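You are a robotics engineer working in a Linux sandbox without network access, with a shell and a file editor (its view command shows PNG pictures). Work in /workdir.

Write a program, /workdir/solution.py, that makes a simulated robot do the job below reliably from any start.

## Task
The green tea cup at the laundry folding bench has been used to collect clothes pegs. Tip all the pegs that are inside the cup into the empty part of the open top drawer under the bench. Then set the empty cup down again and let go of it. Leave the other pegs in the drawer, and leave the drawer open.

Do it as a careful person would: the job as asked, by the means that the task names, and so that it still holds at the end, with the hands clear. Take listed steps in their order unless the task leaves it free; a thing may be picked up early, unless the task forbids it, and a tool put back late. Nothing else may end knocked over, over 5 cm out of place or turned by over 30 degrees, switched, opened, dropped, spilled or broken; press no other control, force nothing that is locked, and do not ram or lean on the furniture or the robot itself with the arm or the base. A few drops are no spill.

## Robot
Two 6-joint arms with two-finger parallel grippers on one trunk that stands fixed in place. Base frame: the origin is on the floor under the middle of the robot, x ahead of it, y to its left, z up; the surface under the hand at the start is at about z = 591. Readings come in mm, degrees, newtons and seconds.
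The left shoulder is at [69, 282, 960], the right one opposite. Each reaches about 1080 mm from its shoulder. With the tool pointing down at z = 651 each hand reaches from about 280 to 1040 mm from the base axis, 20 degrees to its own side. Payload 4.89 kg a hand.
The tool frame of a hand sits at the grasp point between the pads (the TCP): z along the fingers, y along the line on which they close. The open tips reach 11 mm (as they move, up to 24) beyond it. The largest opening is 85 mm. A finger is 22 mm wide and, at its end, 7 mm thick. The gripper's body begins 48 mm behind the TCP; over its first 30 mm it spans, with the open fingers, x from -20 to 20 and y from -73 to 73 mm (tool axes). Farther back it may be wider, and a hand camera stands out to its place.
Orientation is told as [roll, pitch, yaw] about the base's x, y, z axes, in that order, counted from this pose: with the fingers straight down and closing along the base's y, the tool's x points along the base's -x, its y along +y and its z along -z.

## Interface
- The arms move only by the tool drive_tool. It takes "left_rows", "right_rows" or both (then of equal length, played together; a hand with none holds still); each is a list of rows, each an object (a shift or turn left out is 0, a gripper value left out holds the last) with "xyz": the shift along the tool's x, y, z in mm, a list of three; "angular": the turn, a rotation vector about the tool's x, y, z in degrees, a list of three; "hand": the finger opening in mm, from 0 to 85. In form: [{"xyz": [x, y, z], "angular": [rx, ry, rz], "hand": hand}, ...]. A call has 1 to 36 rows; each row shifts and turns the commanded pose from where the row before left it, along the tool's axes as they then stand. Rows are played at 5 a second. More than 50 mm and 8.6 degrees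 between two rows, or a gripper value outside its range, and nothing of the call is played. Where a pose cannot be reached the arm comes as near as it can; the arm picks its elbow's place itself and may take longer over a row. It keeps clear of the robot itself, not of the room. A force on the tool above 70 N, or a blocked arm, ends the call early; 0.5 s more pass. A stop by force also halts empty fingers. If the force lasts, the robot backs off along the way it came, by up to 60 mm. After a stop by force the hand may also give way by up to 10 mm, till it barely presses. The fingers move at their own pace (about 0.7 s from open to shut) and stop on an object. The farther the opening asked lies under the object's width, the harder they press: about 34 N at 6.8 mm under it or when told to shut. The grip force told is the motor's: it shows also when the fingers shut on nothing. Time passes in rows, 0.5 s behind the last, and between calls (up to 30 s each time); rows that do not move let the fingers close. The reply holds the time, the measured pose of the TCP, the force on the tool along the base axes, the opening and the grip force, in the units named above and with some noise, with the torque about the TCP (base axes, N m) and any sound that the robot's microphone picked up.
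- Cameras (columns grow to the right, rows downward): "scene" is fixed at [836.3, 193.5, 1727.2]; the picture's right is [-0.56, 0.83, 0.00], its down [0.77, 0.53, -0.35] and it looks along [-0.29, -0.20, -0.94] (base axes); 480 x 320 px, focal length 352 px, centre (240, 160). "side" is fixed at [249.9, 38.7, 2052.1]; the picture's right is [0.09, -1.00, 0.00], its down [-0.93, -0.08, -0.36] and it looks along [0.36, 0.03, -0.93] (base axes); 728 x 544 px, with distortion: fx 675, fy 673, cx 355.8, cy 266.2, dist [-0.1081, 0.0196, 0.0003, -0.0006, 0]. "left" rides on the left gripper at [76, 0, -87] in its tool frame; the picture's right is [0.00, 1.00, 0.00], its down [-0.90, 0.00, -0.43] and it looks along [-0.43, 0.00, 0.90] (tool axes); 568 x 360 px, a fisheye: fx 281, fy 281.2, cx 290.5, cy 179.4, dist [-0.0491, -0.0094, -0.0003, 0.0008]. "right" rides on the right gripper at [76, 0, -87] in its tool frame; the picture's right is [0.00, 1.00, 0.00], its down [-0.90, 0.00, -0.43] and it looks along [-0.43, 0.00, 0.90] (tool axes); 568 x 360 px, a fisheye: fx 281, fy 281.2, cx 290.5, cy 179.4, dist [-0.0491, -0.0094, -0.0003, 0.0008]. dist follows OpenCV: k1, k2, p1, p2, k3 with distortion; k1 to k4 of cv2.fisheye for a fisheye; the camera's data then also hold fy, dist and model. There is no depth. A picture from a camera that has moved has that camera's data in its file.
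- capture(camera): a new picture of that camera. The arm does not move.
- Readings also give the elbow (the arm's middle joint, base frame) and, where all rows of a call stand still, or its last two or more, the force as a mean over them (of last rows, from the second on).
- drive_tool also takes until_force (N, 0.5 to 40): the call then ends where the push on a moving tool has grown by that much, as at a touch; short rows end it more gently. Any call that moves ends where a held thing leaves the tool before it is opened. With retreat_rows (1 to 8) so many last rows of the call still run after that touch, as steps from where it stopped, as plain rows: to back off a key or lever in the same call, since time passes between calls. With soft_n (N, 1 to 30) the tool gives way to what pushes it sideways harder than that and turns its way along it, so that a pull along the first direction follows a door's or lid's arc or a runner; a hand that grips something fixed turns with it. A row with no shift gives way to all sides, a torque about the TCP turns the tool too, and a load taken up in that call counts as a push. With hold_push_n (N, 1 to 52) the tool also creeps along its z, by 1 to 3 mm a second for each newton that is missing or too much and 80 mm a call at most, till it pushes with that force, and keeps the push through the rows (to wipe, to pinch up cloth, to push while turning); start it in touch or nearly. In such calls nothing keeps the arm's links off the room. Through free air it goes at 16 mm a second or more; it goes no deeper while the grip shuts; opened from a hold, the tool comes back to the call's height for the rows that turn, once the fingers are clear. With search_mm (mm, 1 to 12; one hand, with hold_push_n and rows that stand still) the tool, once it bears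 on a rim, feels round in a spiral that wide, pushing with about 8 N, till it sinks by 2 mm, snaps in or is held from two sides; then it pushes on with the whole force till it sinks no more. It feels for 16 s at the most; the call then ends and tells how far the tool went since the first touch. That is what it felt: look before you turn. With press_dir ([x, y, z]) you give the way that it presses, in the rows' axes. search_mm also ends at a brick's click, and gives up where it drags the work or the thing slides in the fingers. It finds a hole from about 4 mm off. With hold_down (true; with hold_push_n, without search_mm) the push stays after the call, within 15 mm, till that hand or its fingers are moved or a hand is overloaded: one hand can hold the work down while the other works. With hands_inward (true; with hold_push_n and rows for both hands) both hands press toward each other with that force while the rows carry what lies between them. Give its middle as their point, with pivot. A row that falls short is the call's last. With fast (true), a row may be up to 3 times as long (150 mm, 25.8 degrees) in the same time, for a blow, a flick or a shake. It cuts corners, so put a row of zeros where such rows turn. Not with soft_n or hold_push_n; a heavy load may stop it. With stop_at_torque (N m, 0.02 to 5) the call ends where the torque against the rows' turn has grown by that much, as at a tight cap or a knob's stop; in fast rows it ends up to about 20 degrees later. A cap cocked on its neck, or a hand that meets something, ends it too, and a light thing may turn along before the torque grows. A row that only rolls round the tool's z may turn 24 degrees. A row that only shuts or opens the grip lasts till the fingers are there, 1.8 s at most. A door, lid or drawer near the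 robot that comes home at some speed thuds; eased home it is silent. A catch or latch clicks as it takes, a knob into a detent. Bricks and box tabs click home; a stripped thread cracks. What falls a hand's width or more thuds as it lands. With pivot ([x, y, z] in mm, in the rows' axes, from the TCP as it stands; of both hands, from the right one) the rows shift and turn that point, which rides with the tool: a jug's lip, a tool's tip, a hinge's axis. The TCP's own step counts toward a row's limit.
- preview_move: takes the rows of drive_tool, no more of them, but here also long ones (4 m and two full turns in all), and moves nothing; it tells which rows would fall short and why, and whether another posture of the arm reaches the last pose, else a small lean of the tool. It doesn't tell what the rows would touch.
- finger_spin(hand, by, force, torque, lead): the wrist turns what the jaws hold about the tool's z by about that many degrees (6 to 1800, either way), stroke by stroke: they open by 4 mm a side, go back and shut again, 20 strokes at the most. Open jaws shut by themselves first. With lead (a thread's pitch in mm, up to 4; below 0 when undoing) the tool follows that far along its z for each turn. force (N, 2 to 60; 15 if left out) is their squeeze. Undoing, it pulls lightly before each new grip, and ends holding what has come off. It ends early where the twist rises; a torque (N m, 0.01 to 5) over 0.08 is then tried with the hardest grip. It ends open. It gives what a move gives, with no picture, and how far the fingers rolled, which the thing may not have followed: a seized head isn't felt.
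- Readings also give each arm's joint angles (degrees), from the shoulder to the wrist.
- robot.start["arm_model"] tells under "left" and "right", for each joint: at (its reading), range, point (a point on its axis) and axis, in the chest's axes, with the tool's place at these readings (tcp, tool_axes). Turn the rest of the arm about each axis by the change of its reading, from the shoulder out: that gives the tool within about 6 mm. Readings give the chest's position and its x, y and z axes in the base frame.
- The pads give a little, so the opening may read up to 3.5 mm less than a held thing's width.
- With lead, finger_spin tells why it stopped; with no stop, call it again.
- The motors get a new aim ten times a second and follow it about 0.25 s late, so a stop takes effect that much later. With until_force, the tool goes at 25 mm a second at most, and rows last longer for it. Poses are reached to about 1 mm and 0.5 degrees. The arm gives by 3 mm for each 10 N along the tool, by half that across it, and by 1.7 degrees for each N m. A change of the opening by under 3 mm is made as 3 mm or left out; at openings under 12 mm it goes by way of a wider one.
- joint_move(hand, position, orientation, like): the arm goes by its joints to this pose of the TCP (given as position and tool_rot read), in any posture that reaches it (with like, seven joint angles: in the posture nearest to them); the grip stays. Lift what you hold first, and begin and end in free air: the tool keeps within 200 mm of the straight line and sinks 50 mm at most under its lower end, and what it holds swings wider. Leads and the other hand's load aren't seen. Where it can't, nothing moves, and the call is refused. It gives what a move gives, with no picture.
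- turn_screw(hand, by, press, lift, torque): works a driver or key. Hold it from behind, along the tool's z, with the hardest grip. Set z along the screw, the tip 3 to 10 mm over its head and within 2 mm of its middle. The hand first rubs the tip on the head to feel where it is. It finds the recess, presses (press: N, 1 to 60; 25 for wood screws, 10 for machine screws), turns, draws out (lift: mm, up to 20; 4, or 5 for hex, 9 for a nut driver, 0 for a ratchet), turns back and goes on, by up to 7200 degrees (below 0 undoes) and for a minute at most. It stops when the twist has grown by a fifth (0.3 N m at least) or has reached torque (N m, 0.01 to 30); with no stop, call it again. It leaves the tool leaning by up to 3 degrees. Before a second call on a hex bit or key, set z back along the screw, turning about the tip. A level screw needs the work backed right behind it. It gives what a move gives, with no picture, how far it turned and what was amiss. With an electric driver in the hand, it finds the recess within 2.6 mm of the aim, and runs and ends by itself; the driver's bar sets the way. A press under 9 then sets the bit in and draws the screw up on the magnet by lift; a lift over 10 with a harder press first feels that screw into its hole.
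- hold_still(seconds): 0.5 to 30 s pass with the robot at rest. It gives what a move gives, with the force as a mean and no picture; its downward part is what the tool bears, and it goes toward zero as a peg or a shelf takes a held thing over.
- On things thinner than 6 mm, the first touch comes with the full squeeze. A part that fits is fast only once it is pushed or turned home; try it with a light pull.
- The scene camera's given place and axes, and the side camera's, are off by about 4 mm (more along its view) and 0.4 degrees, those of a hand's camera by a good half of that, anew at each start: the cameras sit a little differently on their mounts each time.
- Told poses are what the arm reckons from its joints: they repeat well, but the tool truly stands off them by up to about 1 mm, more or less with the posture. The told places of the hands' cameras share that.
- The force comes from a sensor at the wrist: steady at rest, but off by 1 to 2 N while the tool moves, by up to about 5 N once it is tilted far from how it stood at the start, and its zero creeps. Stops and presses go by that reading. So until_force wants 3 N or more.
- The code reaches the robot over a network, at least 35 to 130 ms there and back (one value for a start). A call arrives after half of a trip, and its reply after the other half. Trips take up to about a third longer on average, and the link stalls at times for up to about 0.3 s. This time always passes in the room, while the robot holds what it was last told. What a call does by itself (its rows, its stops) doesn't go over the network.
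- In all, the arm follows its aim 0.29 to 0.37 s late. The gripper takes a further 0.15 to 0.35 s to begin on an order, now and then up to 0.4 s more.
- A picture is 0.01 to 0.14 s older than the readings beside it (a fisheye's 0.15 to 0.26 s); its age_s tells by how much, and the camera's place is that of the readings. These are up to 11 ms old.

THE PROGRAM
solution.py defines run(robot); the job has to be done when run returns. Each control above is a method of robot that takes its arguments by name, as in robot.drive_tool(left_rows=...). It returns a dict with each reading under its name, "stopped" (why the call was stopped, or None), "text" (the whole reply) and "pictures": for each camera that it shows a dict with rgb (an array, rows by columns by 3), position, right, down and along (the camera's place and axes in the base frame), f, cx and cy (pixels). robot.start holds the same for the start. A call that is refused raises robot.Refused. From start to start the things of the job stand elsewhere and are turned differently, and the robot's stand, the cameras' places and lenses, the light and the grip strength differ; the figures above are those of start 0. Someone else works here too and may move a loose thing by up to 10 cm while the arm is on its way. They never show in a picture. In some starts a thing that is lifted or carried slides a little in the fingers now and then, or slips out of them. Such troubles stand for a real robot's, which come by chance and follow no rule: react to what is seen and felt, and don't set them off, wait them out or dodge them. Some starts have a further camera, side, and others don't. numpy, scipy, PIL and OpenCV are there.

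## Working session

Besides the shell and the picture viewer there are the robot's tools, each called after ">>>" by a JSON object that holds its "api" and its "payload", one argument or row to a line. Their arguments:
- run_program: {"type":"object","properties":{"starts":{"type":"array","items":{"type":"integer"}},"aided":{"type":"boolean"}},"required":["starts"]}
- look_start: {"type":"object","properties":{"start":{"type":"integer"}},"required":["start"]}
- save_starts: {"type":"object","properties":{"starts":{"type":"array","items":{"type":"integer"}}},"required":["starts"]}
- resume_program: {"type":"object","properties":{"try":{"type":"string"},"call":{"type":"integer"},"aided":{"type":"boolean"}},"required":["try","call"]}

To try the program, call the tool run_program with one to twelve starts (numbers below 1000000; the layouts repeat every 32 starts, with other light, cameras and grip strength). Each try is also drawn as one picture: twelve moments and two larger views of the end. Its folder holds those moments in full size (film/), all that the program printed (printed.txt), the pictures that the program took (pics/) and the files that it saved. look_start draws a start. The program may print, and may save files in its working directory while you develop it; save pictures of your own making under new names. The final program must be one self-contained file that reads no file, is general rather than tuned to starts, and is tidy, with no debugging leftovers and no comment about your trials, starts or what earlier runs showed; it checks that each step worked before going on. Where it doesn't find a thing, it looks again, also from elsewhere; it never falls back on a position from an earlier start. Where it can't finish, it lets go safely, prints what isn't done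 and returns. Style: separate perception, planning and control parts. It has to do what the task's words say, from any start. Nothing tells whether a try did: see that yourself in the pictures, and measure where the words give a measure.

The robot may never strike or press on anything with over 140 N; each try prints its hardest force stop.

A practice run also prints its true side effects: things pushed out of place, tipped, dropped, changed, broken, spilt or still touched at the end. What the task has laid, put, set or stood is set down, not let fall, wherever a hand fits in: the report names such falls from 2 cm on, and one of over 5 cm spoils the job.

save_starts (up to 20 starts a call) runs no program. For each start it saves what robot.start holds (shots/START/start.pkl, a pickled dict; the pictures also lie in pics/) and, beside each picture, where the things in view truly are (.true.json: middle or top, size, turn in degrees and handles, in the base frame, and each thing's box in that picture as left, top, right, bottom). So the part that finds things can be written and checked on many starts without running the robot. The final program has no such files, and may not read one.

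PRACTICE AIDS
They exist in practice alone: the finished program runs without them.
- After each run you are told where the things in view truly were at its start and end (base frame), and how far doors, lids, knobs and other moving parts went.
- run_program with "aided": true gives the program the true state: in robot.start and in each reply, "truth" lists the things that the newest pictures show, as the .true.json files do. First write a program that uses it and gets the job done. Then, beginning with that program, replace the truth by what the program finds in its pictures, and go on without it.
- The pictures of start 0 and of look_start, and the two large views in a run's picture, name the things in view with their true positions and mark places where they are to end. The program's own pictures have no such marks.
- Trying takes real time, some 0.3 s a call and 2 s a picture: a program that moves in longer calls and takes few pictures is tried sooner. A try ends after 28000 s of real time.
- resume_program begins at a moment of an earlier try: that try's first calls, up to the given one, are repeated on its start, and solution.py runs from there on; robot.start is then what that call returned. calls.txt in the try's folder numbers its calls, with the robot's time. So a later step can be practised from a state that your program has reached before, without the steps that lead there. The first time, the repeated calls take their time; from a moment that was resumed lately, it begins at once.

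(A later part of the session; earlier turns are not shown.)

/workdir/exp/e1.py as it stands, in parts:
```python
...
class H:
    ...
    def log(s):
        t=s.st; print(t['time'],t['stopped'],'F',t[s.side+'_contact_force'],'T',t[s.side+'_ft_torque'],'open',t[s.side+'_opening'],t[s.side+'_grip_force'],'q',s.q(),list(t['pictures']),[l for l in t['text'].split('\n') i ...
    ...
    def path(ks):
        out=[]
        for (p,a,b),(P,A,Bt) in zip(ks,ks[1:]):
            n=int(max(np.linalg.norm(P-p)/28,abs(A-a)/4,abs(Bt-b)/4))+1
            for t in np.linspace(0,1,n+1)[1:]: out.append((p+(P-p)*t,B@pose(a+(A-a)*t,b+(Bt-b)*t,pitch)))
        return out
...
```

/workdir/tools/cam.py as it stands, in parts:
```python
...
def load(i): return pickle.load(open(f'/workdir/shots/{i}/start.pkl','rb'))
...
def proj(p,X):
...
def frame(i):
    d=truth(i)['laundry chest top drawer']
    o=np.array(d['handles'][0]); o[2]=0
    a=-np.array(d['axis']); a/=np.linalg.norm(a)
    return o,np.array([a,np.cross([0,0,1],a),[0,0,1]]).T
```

```bash
cd /workdir; ls runs/003_start0 runs/003_start0/*/ | head -100; cut -c1-330 runs/003_start0/printed.txt | head -90
```

```text
runs/003_start0:
00_survey.pkl
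01_pre0.pkl
02_pre1.pkl
03_at.pkl
04_held.pkl
05_lift.pkl
06_low.pkl
07_t90.pkl
08_t100.pkl
09_t105.pkl
10_t110.pkl
11_t115.pkl
12_t120.pkl
13_t125.pkl
14_t130.pkl
15_poured.pkl
16_t135.pkl
17_back.pkl
18_down.pkl
19_rel.pkl
20_survey.pkl
calls.txt
film
film.png
pics
printed.txt
solution.py

runs/003_start0/film/:
00_0s.png
01_5s.png
02_12s.png
03_22s.png
04_22s.png
05_27s.png
06_33s.png
07_35s.png
08_40s.png
09_45s.png
10_52s.png
11_57s.png

runs/003_start0/pics/:
000_left.json
000_left.png
000_right.json
000_right.png
000_scene.json
000_scene.png
000_side.json
000_side.png
003_right.json
003_right.png
005_right.json
005_right.png
007_right.json
007_right.png
010_right.json
010_right.png
012_right.json
012_right.png
013_side.json
013_side.png
015_right.json
015_right.png
018_right.json
018_right.png
019_side.json
019_side.png
020_scene.json
020_scene.png
022_right.json
022_right.png
024_right.json
024_right.png
027_right.json
027_right.png
029_right.json
029_right.png
031_right.json
031_right.png
033_right.json
033_right.png
036_right.json
036_right.png
038_right.json
038_right.png
039_side.json
039_side.png
040_scene.json
040_scene.png
041_left.json
041_left.png
043_right.json
043_right.png
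048_right.json
048_right.png
051_right.json
051_right.png
5.2 None F [0.1, -1.0, 0.4] T [0.14, 0.01, 0.01] open 85.1 0.0 q [  20.4   21.2   85.9  107.3   90.2 -114.7] [] []
  err [-0.   0.3 -0.8] 0.33
    survey right [('tea cup', [921.0, -24.0, 911.0], 0), ('clothes peg', [924.0, -34.0, 909.0], 90), ('clothes peg', [924.0, -40.0, 907.0], 90), ('clothes peg jaw', [925.0, -31.0, 910.0], None), ('clothes peg jaw', [925.0, -26.0, 910.0], None), ('clothes peg jaw', [508.0, 18.0, 596.0], None)]
time: 5.2
left_position: [562.0, 316.5, 1125.0]
left_tool_rot: [0.0, 0.0, 0.0]
left_contact_force: [-0.4, 0.6, -0.8]
left_ft_torque: [-0.08, -0.03, 0.0]
left_opening: 85.1
left_grip_force: 0.1
left_joint angles: [-3.5, 0.4, 0.0, 92.2, 92.6, 90.0, -3.5]
left_elbow: [64.0, 413.1, 1385.1]
right_position: [603.6, -75.8, 999.2]
right_tool_rot: [-0.1, 0.3, 135.1]
right_contact_force: [0.1, -1.0, 0.4]
right_ft_torque: [0.14, 0.01, 0.01]
right_opening: 85.1
right_grip_force: 0.0
right_joint angles: [20.4, 21.2, 0.0, 85.9, 107.3, 90.2, -114.7]
right_elbow: [201.9, -360.1, 1355.9]
right joints allow a turn about the tool's z of: [290.0, -60.0]
chest position: [-0.1, -0.0, 960.1]
chest axes: [[1.0, 0.0, 0.0], [0.0, 1.0, 0.0], [0.0, 0.0, 1.0]]
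8.1 None F [-2.4, -2.6, 0.9] T [0.32, 0.0, 0.39] open 85.1 0.2 q [  31.8   56.    58.3  163.4  138.9 -146.6] [] []
  err [-0.1  0.1 -0.4] 0.63
    pre0 right [('tea cup', [921.0, -24.0, 911.0], 0), ('clothes peg', [924.0, -34.0, 909.0], 90), ('clothes peg', [924.0, -40.0, 907.0], 90), ('clothes peg jaw', [925.0, -26.0, 910.0], None), ('clothes peg jaw', [925.0, -31.0, 910.0], None)]
9.7 None F [-2.4, -2.6, 1.0] T [0.34, 0.01, 0.38] open 85.1 0.1 q [  30.7   61.8   56.7  168.9  138.6 -148.3] [] []
  err [-0.6 -0.3  0.7] 0.11
    pre1 right [('tea cup', [921.0, -24.0, 911.0], 0), ('clothes peg', [924.0, -34.0, 909.0], 90), ('clothes peg', [924.0, -40.0, 907.0], 90), ('clothes peg jaw', [925.0, -26.0, 910.0], None), ('clothes peg jaw', [925.0, -31.0, 910.0], None)]
11.6 None F [-2.3, -2.5, 1.0] T [0.35, 0.03, 0.4] open 85.1 0.0 q [  27.    69.3   46.1  168.2  135.6 -151.6] [] []
  err [ 0.4 -0.7 -0.1] 0.09
    at right [('tea cup', [921.0, -24.0, 911.0], 0), ('clothes peg', [924.0, -34.0, 909.0], 90), ('clothes peg', [924.0, -40.0, 907.0], 90), ('clothes peg jaw', [925.0, -26.0, 910.0], None), ('clothes peg jaw', [925.0, -31.0, 910.0], None)]
14.1 None F [-2.5, -2.3, 1.4] T [0.3, 0.03, 0.37] open 65.5 34.0 q [  27.    69.3   46.1  168.3  135.7 -151.7] [] []
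    held right [('tea cup', [920.0, -25.0, 911.0], 0), ('clothes peg', [924.0, -35.0, 908.0], 90), ('clothes peg', [924.0, -40.0, 907.0], 90), ('clothes peg jaw', [925.0, -26.0, 910.0], None), ('clothes peg jaw', [925.0, -31.0, 910.0], None)]
    held side [('tea cup', [920.0, -25.0, 911.0], 0), ('clothes peg', [924.0, -35.0, 908.0], 90), ('clothes peg', [924.0, -40.0, 907.0], 90), ('clothes peg jaw', [925.0, -26.0, 910.0], None), ('clothes peg jaw', [925.0, -31.0, 910.0], None)]
16.0 None F [-2.1, -3.6, -1.2] T [0.36, -0.03, 0.46] open 65.5 34.3 q [  27.1   66.3   46.1  165.2  135.7 -151.6] [] []
  err [ 0.2 -0.2 -0.3] 0.13
    lift right [('tea cup', [920.0, -24.0, 950.0], 0), ('clothes peg', [924.0, -34.0, 948.0], 90), ('clothes peg', [923.0, -40.0, 946.0], 90), ('clothes peg jaw', [925.0, -26.0, 950.0], None), ('clothes peg jaw', [925.0, -31.0, 949.0], None)]
21.9 None F [0.4, 0.3, -0.8] T [-0.07, 0.0, 0.04] open 65.5 34.0 q [  20.3   42.8   98.9  137.6   81.  -114.9] [] []
  err [ 0.9  2.1 -1.7] 0.14
    low right [('tea cup', [571.0, -41.0, 718.0], 75), ('clothes peg', [570.0, -45.0, 698.0], 168), ('clothes peg', [567.0, -48.0, 699.0], 168), ('clothes peg jaw', [574.0, -42.0, 698.0], None), ('clothes peg jaw', [577.0, -39.0, 698.0], None), ('clothes peg jaw', [508.0, 18.0, 596.0], None)]
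    low side [('tea cup', [571.0, -41.0, 718.0], 75), ('clothes peg', [570.0, -45.0, 698.0], 168), ('clothes peg', [567.0, -48.0, 699.0], 168), ('clothes peg jaw', [574.0, -42.0, 698.0], None), ('clothes peg jaw', [577.0, -39.0, 698.0], None), ('clothes peg jaw', [508.0, 18.0, 596.0], None)]
    low scene [('tea cup', [571.0, -41.0, 718.0], 75), ('clothes peg', [570.0, -45.0, 699.0], 168), ('clothes peg', [567.0, -48.0, 699.0], 168), ('clothes peg jaw', [574.0, -42.0, 698.0], None), ('clothes peg jaw', [577.0, -39.0, 698.0], None), ('clothes peg jaw', [508.0, 18.0, 596.0], None)]
24.4 None F [1.6, 0.1, -0.3] T [-0.09, 0.1, 0.11] open 65.5 33.7 q [  15.2   46.6   95.7  129.4   68.2 -122.4] [] []
  err [ 0.3  0.  -0.1] 0.27
    t90 right [('tea cup', [571.0, -43.0, 702.0], 90), ('clothes peg', [567.0, -44.0, 682.0], 174), ('clothes peg', [564.0, -47.0, 683.0], 174), ('clothes peg jaw', [570.0, -41.0, 682.0], None), ('clothes peg jaw', [573.0, -37.0, 682.0], None), ('clothes peg jaw', [508.0, 18.0, 596.0], None)]
26.1 None F [2.3, -0.4, -0.3] T [-0.04, 0.1, 0.17] open 65.5 33.5 q [  12.6   48.7   92.7  121.1   61.2 -127.7] [] []
  err [-0.5 -0.2  0. ] 0.2
    t100 right [('tea cup', [570.0, -44.0, 703.0], 100), ('clothes peg', [564.0, -42.0, 684.0], 166), ('clothes peg', [561.0, -46.0, 684.0], 166), ('clothes peg jaw', [568.0, -40.0, 684.0], None), ('clothes peg jaw', [570.0, -36.0, 684.0], None), ('clothes peg jaw', [508.0, 18.0, 596.0], None)]
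27.4 None F [2.4, -0.8, -0.4] T [-0.01, 0.1, 0.2] open 65.5 34.1 q [  11.4   50.1   90.8  116.2   57.7 -131. ] [] []
  err [-0.  -0.1  0.4] 0.2
    t105 right [('tea cup', [571.0, -44.0, 704.0], 105), ('clothes peg', [565.0, -42.0, 685.0], 161), ('clothes peg', [562.0, -45.0, 685.0], 161), ('clothes peg jaw', [569.0, -39.0, 685.0], None), ('clothes peg jaw', [571.0, -36.0, 685.0], None), ('clothes peg jaw', [508.0, 18.0, 596.0], None)]
28.7 None F [3.0, -1.2, 0.0] T [-0.01, 0.1, 0.25] open 65.5 33.6 q [  10.1   51.9   88.4  110.3   54.3 -134.8] [] []
  err [ 0.5 -0.6  0.1] 0.32
    t110 right [('tea cup', [572.0, -45.0, 704.0], 110), ('clothes peg', [586.0, -63.0, 672.0], 157), ('clothes peg', [582.0, -67.0, 672.0], 157), ('clothes peg jaw', [592.0, -57.0, 671.0], None), ('clothes peg jaw', [589.0, -61.0, 671.0], None), ('clothes peg jaw', [508.0, 18.0, 596.0], None)]
30.1 None F [3.5, -1.4, 0.1] T [0.0, 0.11, 0.27] open 65.5 33.6 q [   9.3   53.4   86.7  105.6   51.5 -137.8] [] []
  err [-0.8  0.5 -0.4] 0.31
    t115 right [('tea cup', [571.0, -44.0, 704.0], 115), ('clothes peg', [653.0, -84.0, 596.0], 0), ('clothes peg', [653.0, -90.0, 596.0], 0), ('clothes peg jaw', [653.0, -75.0, 596.0], None), ('clothes peg jaw', [652.0, -81.0, 596.0], None), ('clothes peg jaw', [508.0, 18.0, 596.0], None)]
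31.4 None F [3.7, -1.9, 0.5] T [-0.01, 0.06, 0.26] open 65.5 33.5 q [   8.3   55.5   83.8   98.8   48.8 -142.2] [] []
  err [-0.  -0.8 -0.2] 0.32
    t120 right [('tea cup', [573.0, -45.0, 705.0], 120), ('clothes peg', [653.0, -84.0, 596.0], 0), ('clothes peg', [653.0, -90.0, 596.0], 0), ('clothes peg jaw', [653.0, -75.0, 596.0], None), ('clothes peg jaw', [652.0, -81.0, 596.0], None), ('clothes peg jaw', [508.0, 18.0, 596.0], None)]
32.8 None F [3.4, -1.2, -0.1] T [-0.04, 0.01, 0.31] open 65.5 34.8 q [   7.7   57.7   80.8   92.    46.5 -147. ] [] []
  err [-0.   0.2  0.1] 0.25
    t125 right [('tea cup', [573.0, -45.0, 705.0], 125), ('clothes peg', [653.0, -84.0, 596.0], 0), ('clothes peg', [653.0, -90.0, 596.0], 0), ('clothes peg jaw', [653.0, -75.0, 596.0], None), ('clothes peg jaw', [652.0, -81.0, 596.0], None), ('clothes peg jaw', [508.0, 18.0, 596.0], None)]
34.1 None F [4.3, -1.6, 0.6] T [-0.1, -0.06, 0.37] open 65.5 33.8 q [   7.    60.1   77.6   84.7   44.5 -151.8] [] []
  err [ 0.4 -0.1  0.2] 0.18
    t130 right [('tea cup', [574.0, -45.0, 706.0], 130), ('clothes peg', [653.0, -84.0, 596.0], 0), ('clothes peg', [653.0, -90.0, 596.0], 0), ('clothes peg jaw', [653.0, -75.0, 596.0], None), ('clothes peg jaw', [652.0, -81.0, 596.0], None), ('clothes peg jaw', [508.0, 18.0, 596.0], None)]
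    poured side [('tea cup', [574.0, -45.0, 706.0], 130), ('clothes peg', [653.0, -84.0, 596.0], 0), ('clothes peg', [653.0, -90.0, 596.0], 0), ('clothes peg jaw', [653.0, -75.0, 596.0], None), ('clothes peg jaw', [652.0, -81.0, 596.0], None), ('clothes peg jaw', [508.0, 18.0, 596.0], None)]
    poured scene [('tea cup', [574.0, -45.0, 706.0], 130), ('clothes peg', [653.0, -84.0, 596.0], 0), ('clothes peg', [653.0, -90.0, 596.0], 0), ('clothes peg jaw', [653.0, -75.0, 596.0], None), ('clothes peg jaw', [652.0, -81.0, 596.0], None), ('clothes peg jaw', [508.0, 18.0, 596.0], None)]
    poured left [('tea cup', [574.0, -45.0, 706.0], 130), ('clothes peg', [653.0, -84.0, 596.0], 0), ('clothes peg', [653.0, -90.0, 596.0], 0), ('clothes peg jaw', [653.0, -75.0, 596.0], None), ('clothes peg jaw', [652.0, -81.0, 596.0], None), ('clothes peg jaw', [508.0, 18.0, 596.0], None)]
36.7 None F [4.7, -2.1, 1.0] T [-0.13, -0.11, 0.4] open 65.5 34.0 q [   6.5   56.7   75.6   72.6   42.8 -156.4] [] []
  err [-0.1  0.2  0.3] 0.33
    t135 right [('tea cup', [574.0, -45.0, 766.0], 135), ('clothes peg jaw', [653.0, -75.0, 596.0], None), ('clothes peg jaw', [508.0, 18.0, 596.0], None), ('clothes peg', [500.0, 24.0, 596.0], 0), ('clothes peg jaw', [561.0, 71.0, 596.0], None), ('clothes peg jaw', [456.0, -37.0, 596.0], None)]
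39.8 None F [0.7, -0.1, -1.2] T [-0.02, 0.07, 0.03] open 65.5 33.8 q [  20.2   38.3   98.8  133.    80.8 -115.2] [] []
  err [0.1 0.7 0.6] 0.1
45.1 None F [-1.8, -2.9, -0.4] T [0.34, 0.05, 0.36] open 65.5 33.5 q [  27.    64.8   46.   163.6  135.7 -151.7] [] []
  err [-0.5 -0.7 -0.1] 0.18
    back right [('tea cup', [920.0, -25.0, 970.0], 0)]
46.5 None F [-2.3, -1.8, -0.4] T [0.3, 0.03, 0.28] open 65.5 33.9 q [  27.1   68.6   46.3  168.   135.6 -151.5] [] []
  err [-0.2  0.5 -0.2] 0.39
48.4 stopped in row 6 (right hand): the force on the tool changed by as much as was asked; the commanded pose now lies on the row's line, as far along as the tool got F [-1.5, -2.0, 2.1] T [0.3, 0.1, 0.32] open 65.5 33.9 q [  27.1   69.3   46.   168.   135.6 -151.6] [] []
  err [ 0.2  0.1 10.2] 0.2
    down right [('tea cup', [920.0, -24.0, 911.0], 0), ('clothes peg jaw', [653.0, -75.0, 596.0], None)]
49.9 None F [-2.4, -2.0, 1.2] T [0.31, 0.05, 0.32] open 85.1 0.1 q [  27.1   69.3   46.   168.   135.6 -151.6] [] []
51.9 None F [-2.2, -3.1, 0.5] T [0.35, -0.03, 0.4] open 85.1 0.0 q [  31.8   59.9   59.1  168.6  139.3 -147.3] [] []
  err [ 0.2 -0.9 -0.5] 0.13
    rel right [('tea cup', [920.0, -24.0, 911.0], 0), ('clothes peg jaw', [653.0, -75.0, 596.0], None)]
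53.5 None F [-2.7, -3.2, 0.6] T [0.36, -0.02, 0.46] open 85.1 0.0 q [  31.9   54.5   57.1  161.5  139.4 -147.1] [] []
  err [-0.3 -0.1 -0. ] 0.33
56.3 None F [-0.2, 0.6, 0.0] T [-0.07, 0.02, -0.02] open 85.1 0.2 q [  20.3   21.1   85.8  107.1   89.9 -114.8] [] []
```

View /workdir/runs/003_start0/film.png

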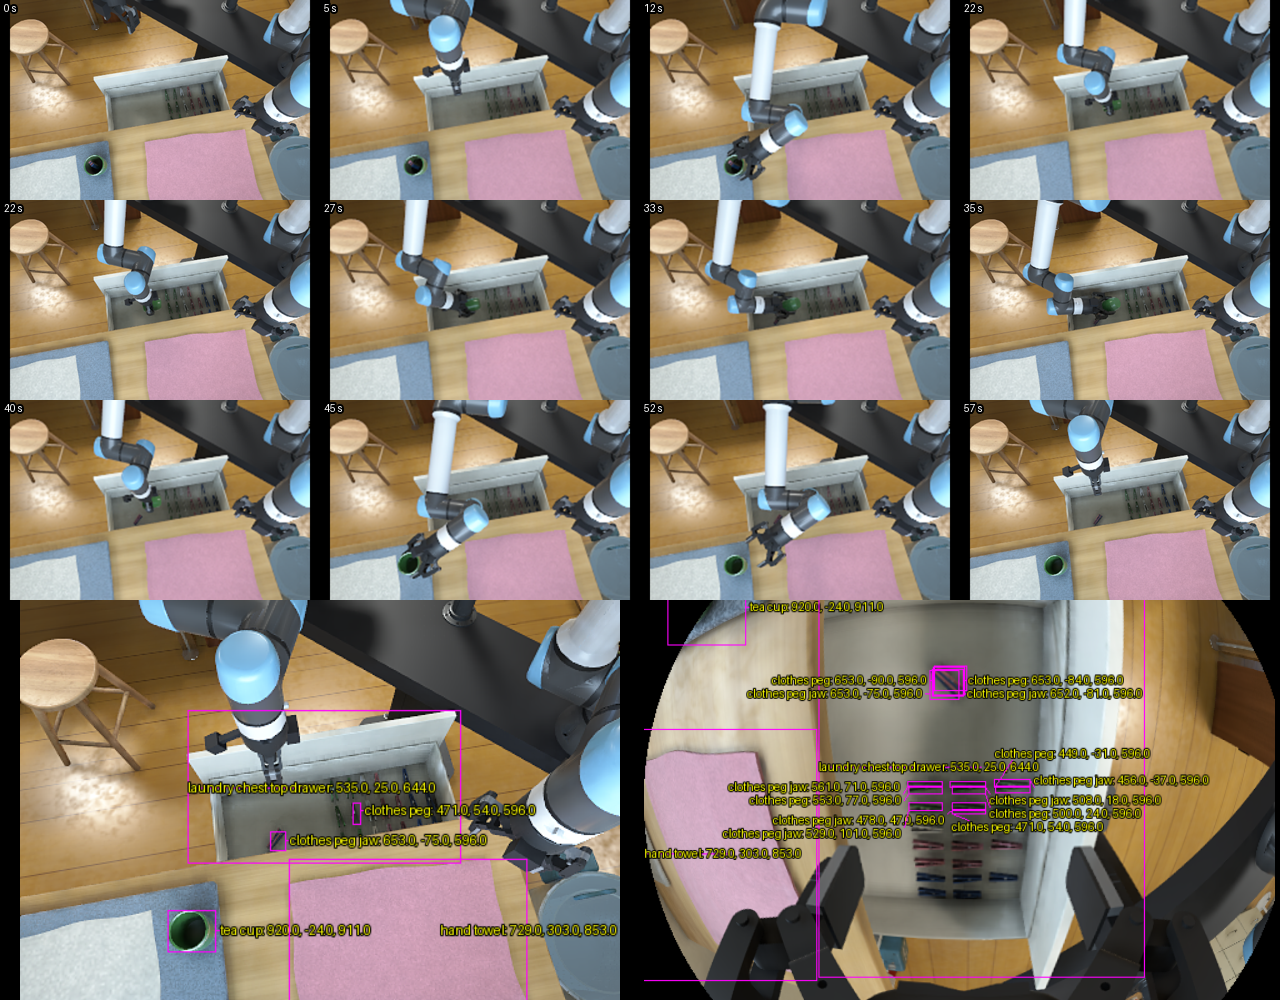

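```bash
cd /workdir; cat > tools/pk.py <<'E'
import pickle,sys,numpy as np,cv2,glob
d=sys.argv[1]; nc=int(sys.argv[2]); ims=[]
for a in sys.argv[3:]:
    f=glob.glob(f'{d}/{a}*.pkl')[0]
    for c,r in pickle.load(open(f,'rb')).items():
        im=r['pictures'][c]['rgb'][...,::-1]; im=cv2.resize(im,(568,360)).copy()
        cv2.putText(im,f.split('/')[-1],(5,20),0,0.6,(0,0,255),2); ims.append(im)
h,w=360,568; nr=(len(ims)+nc-1)//nc
M=np.zeros((h*nr,w*nc,3),np.uint8)
for k,im in enumerate(ims): M[k//nc*h:k//nc*h+h,k%nc*w:k%nc*w+w]=im
cv2.imwrite('v/pk.png',M)
E
python3 tools/pk.py runs/003_start0 3 00 01 02 03 05 07 10 11 14 17 19 20; python3 -c "
import pickle
r=pickle.load(open('runs/003_start0/11_t115.pkl','rb'))['right']; print(r.keys()); print(r['text'])"; cat runs/003_start0/calls.txt | cut -c1-150 | head -20
```

```text
dict_keys(['stopped', 'text', 'taken', 'truth', 'pictures'])
taken
1 5.2 s drive_tool
2 5.3 s capture
3 8.1 s drive_tool
4 8.3 s capture
5 9.7 s drive_tool
6 9.8 s capture
7 11.6 s drive_tool
8 11.8 s capture
9 14.1 s drive_tool
10 14.2 s capture
11 14.4 s capture
12 16.0 s drive_tool
13 16.1 s capture
14 21.9 s drive_tool
15 22.1 s capture
16 22.2 s capture
17 22.4 s capture
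18 24.4 s drive_tool
19 24.5 s capture
20 26.1 s drive_tool
```

View /workdir/v/pk.png

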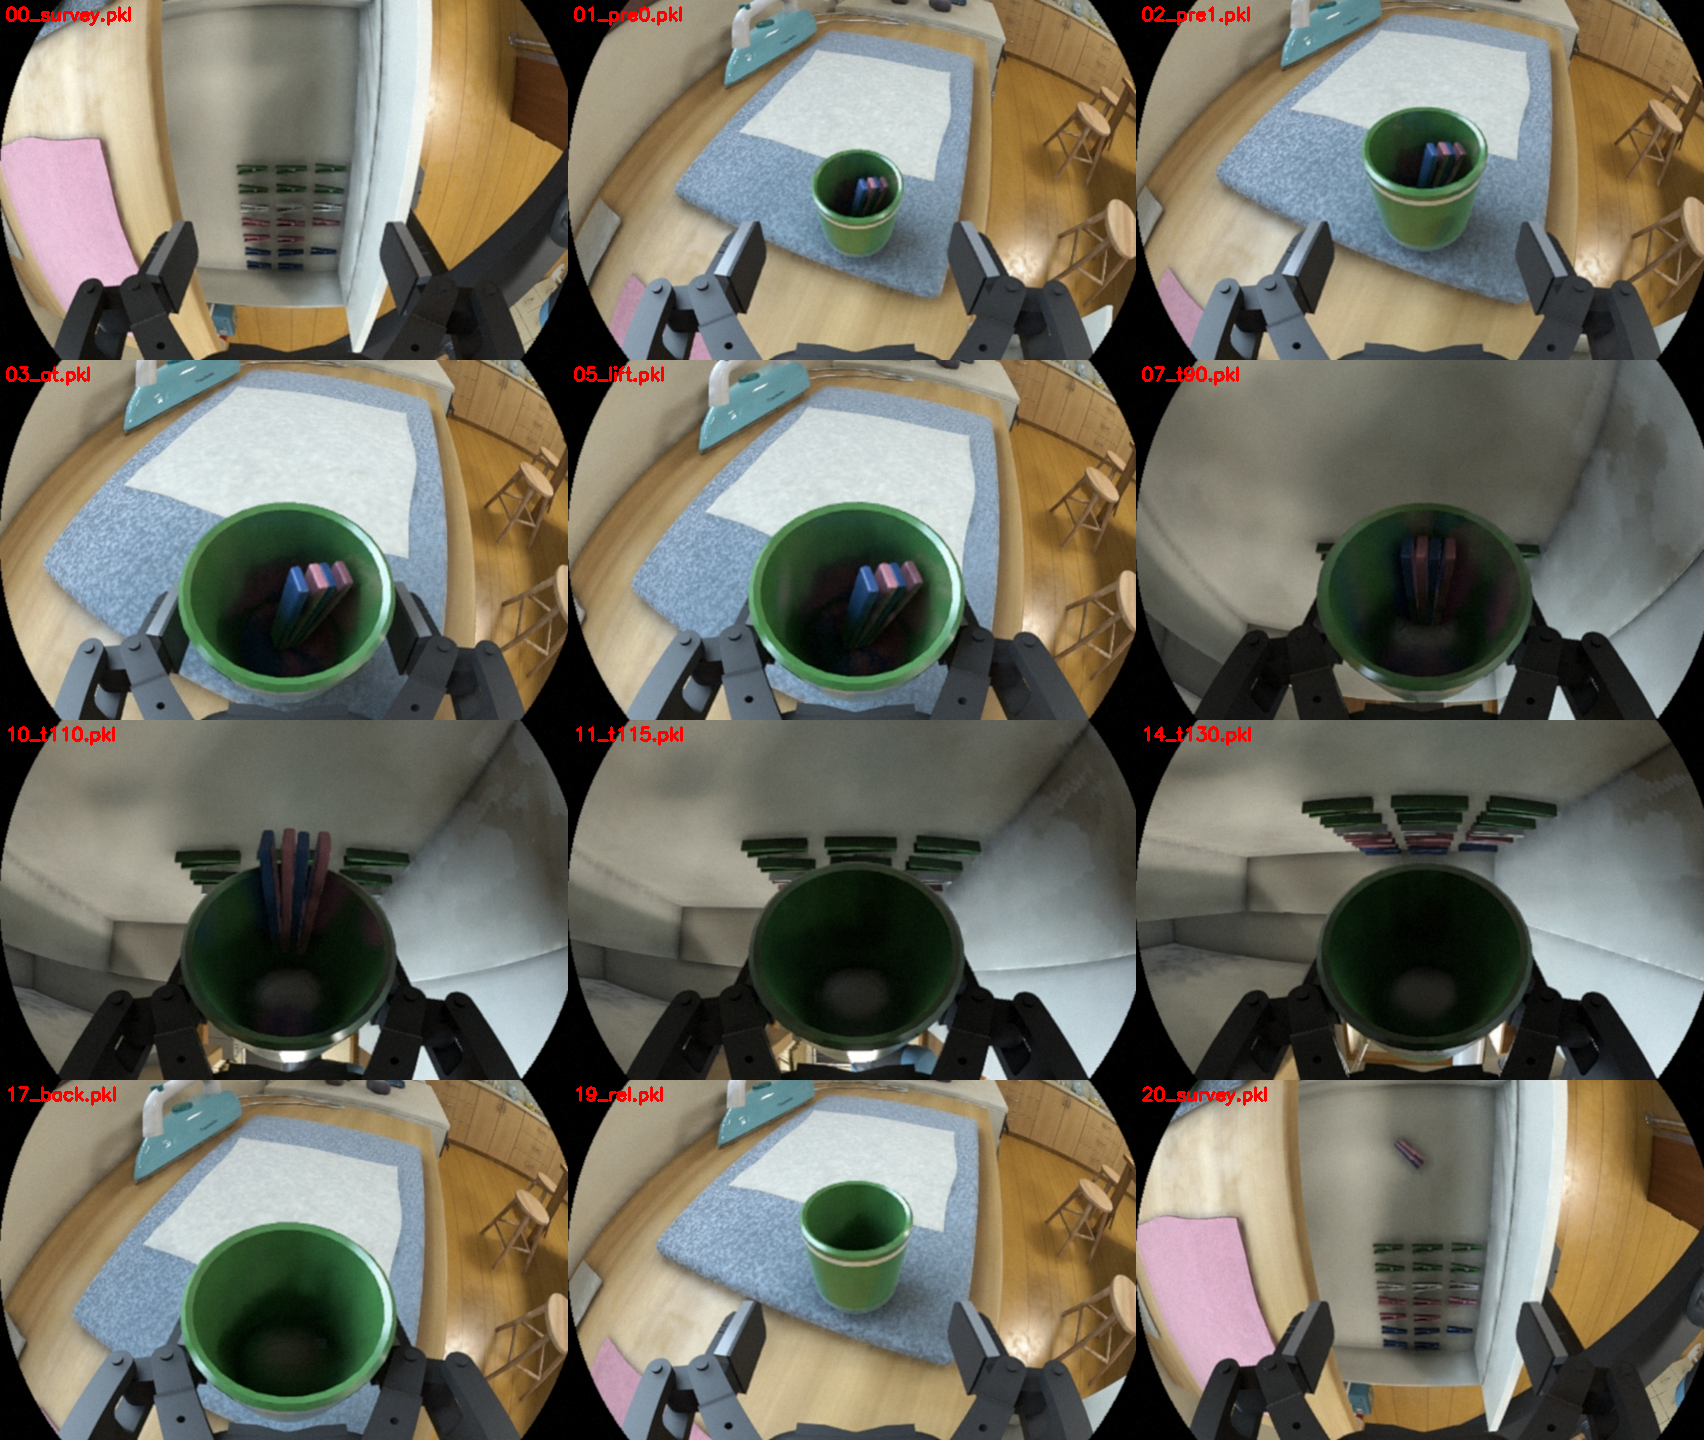

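```bash
cd /workdir; cat > tools/t6.py <<'E'
import sys; sys.path.insert(0,'tools')
from cam import *
def draw(p,polys,k=3):
    im=cv2.resize(p['rgb'][...,::-1],None,fx=k,fy=k,interpolation=cv2.INTER_CUBIC)
    for P in polys:
        for u,v in proj(p,P): 
            if abs(u)<5000: cv2.circle(im,(int((u+.5)*k),int((v+.5)*k)),1,(0,0,255),-1)
    return im
def L(a,b,n=25): return np.linspace(a,b,n)
o,B=frame(0)
E=[L([30,-318,810],[30,318,810]),L([48,-318,810],[48,318,810]),L([298,-500,850],[298,325,850]),L([298,-500,820],[298,325,820])]
for y in(-292,-280,280,292): E.append(L([48,y,722],[400,y,722]))
for y in(-280,280): E.append(L([60,y,591],[400,y,591]))
E.append(L([60,-280,591],[60,280,591]))
E=[e@B.T+o for e in E]
d='runs/003_start0/'
g=lambda n:pickle.load(open(glob.glob(d+n+'*')[0],'rb'))['right']['pictures']['right']
a=draw(g('00'),E,2); b=draw(load(0)['pictures']['right'],E,2)
t=np.linspace(0,6.28,50)
C=[np.stack([921+r*np.cos(t),-24+r*np.sin(t),z+0*t],1) for z,r in((950,33),(872,24))]
c=draw(g('02'),C,4)[360:1080,600:1736]; e=draw(g('03'),C,4)[500:1440,600:1736][-720-60:-60]
cv2.imwrite('v/a.png',np.vstack([np.hstack([a,b]),np.hstack([c,e])]))
E
python3 tools/t6.py
```

```text
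(no output)
```

View /workdir/v/a.png

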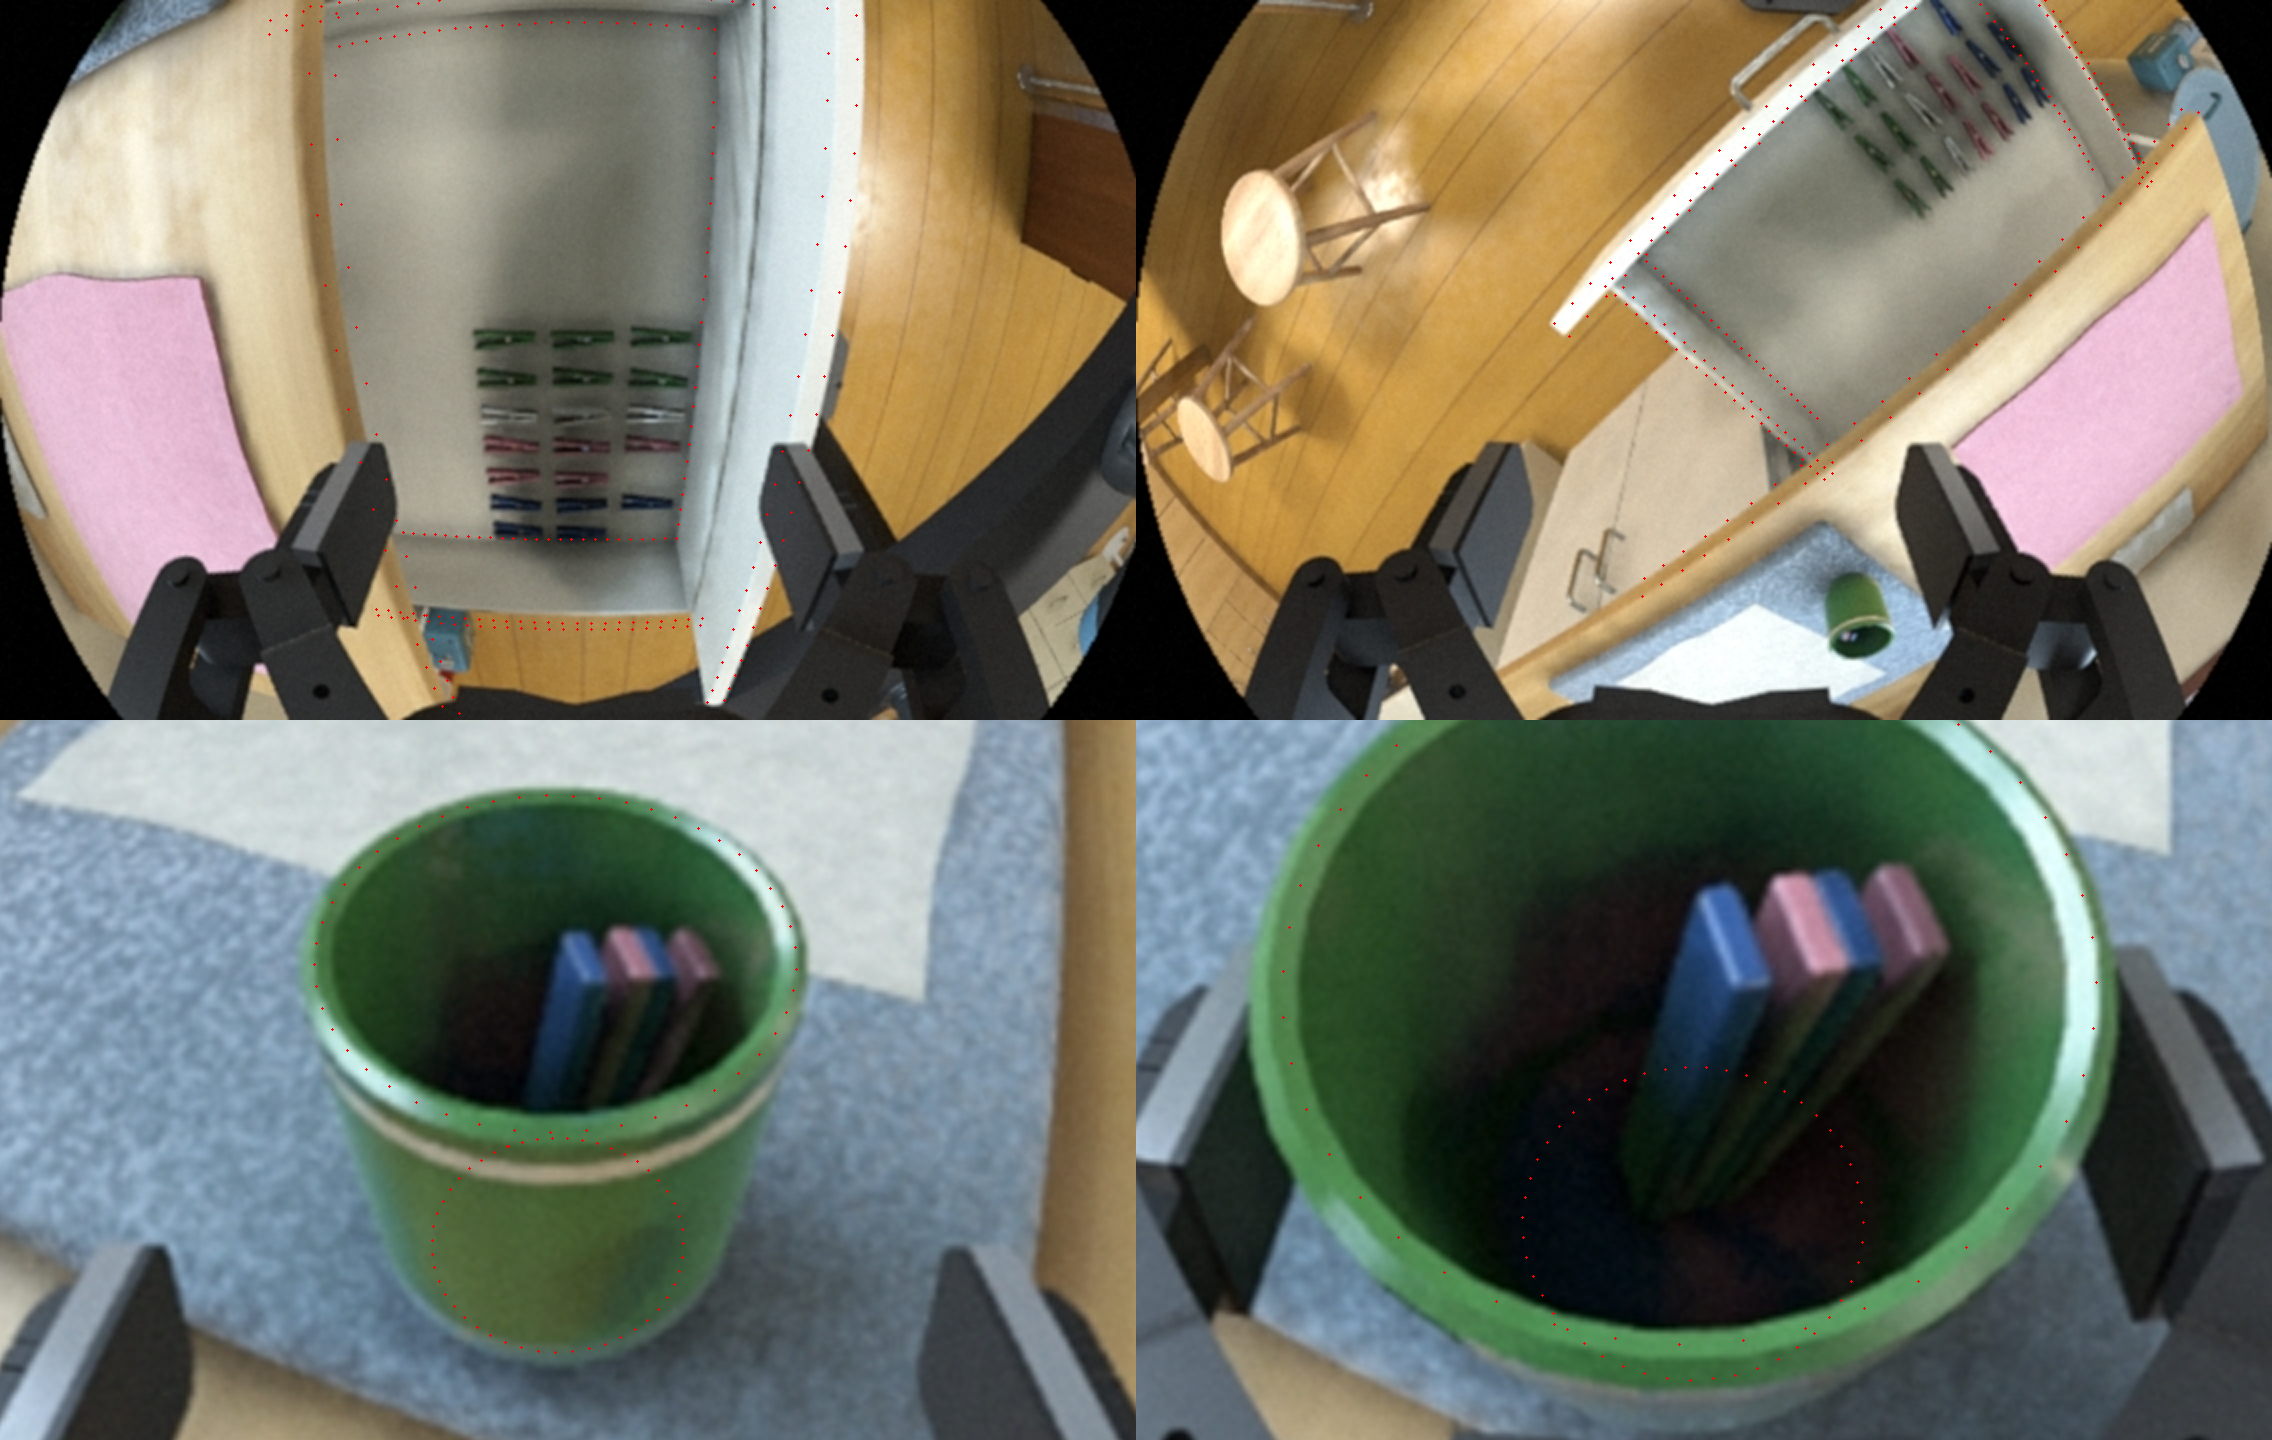

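```bash
cd /workdir; cat > tools/t7.py <<'E'
import sys; sys.path.insert(0,'tools')
from cam import *
from scipy import ndimage as ni
acc={}
for i in range(40):
    s=load(i); o,B=frame(i)
    for c,p in s['pictures'].items():
        im=np.log(cv2.GaussianBlur(p['rgb'].astype(np.float32),(0,0),.7)+25)
        eye=p['position']
        for name,(a,z,ts,ax) in {'x':(np.arange(0,360,2.),np.arange(870,560,-2.),np.linspace(-250,0,8),0),'y':(np.r_[np.arange(-340,-250,1.),np.arange(250,340,1.)],np.arange(870,560,-2.),np.linspace(80,230,8),1)}.items():
            Z,A=np.meshgrid(z,a,indexing='ij'); tot=0; n=0
            for t in ts:
                P=np.stack([A,A*0+t,Z] if ax==0 else [A*0+t,A,Z],-1)@B.T+o
                d=P-eye; nn=np.cross(B[:,1-ax],d); nn*=np.linalg.norm(d,axis=-1,keepdims=True)/np.linalg.norm(nn,axis=-1,keepdims=True)/p['f']*.8
                u1,u2=[proj(p,P+k*nn).astype(np.float32) for k in(-1,1)]
                H,W=im.shape[:2]; ok=(u1[...,0]>2)&(u1[...,0]<W-3)&(u1[...,1]>2)&(u1[...,1]<H-3)
                g=(cv2.remap(im,u1[...,0],u1[...,1],1)-cv2.remap(im,u2[...,0],u2[...,1],1))*ok[...,None]
                tot=tot+g; n=n+ok
            g=np.linalg.norm(tot,axis=-1)/np.maximum(n,4)
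            acc[name]=acc.get(name,0)+np.tanh(g/.3); acc[name+'c']=(a,z)
out=[]
for k in 'xy':
    A=acc[k]; a,z=acc[k+'c']; mx=(A==ni.maximum_filter(A,7))
    pk=sorted([(round(A[r,c],1),a[c],z[r]) for r,c in zip(*np.nonzero(mx))],reverse=True)[:14]; print(k,[tuple(map(float,p)) for p in pk])
    out.append(cv2.resize(cv2.applyColorMap((A/A.max()*255).astype(np.uint8),cv2.COLORMAP_TURBO),None,fx=4,fy=4))
cv2.imwrite('v/a.png',np.hstack(out))
E
python3 tools/t7.py
```

```text
x [(103.3, 28.0, 816.0), (88.3, 44.0, 840.0), (83.1, 302.0, 850.0), (72.0, 30.0, 562.0), (71.0, 54.0, 724.0), (65.0, 54.0, 596.0), (64.7, 60.0, 612.0), (60.6, 24.0, 640.0), (57.1, 42.0, 692.0), (56.3, 72.0, 658.0), (51.0, 58.0, 668.0), (50.5, 62.0, 686.0), (47.9, 84.0, 690.0), (44.5, 10.0, 612.0)]
y [(102.2, -294.0, 706.0), (95.8, 298.0, 704.0), (92.7, 291.0, 598.0), (90.6, 288.0, 716.0), (80.9, 261.0, 594.0), (73.9, 292.0, 562.0), (67.6, 262.0, 640.0), (66.3, 260.0, 562.0), (65.9, 254.0, 562.0), (64.5, 260.0, 740.0), (57.8, -294.0, 572.0), (54.6, -303.0, 594.0), (46.1, 304.0, 650.0), (45.6, -278.0, 638.0)]
```

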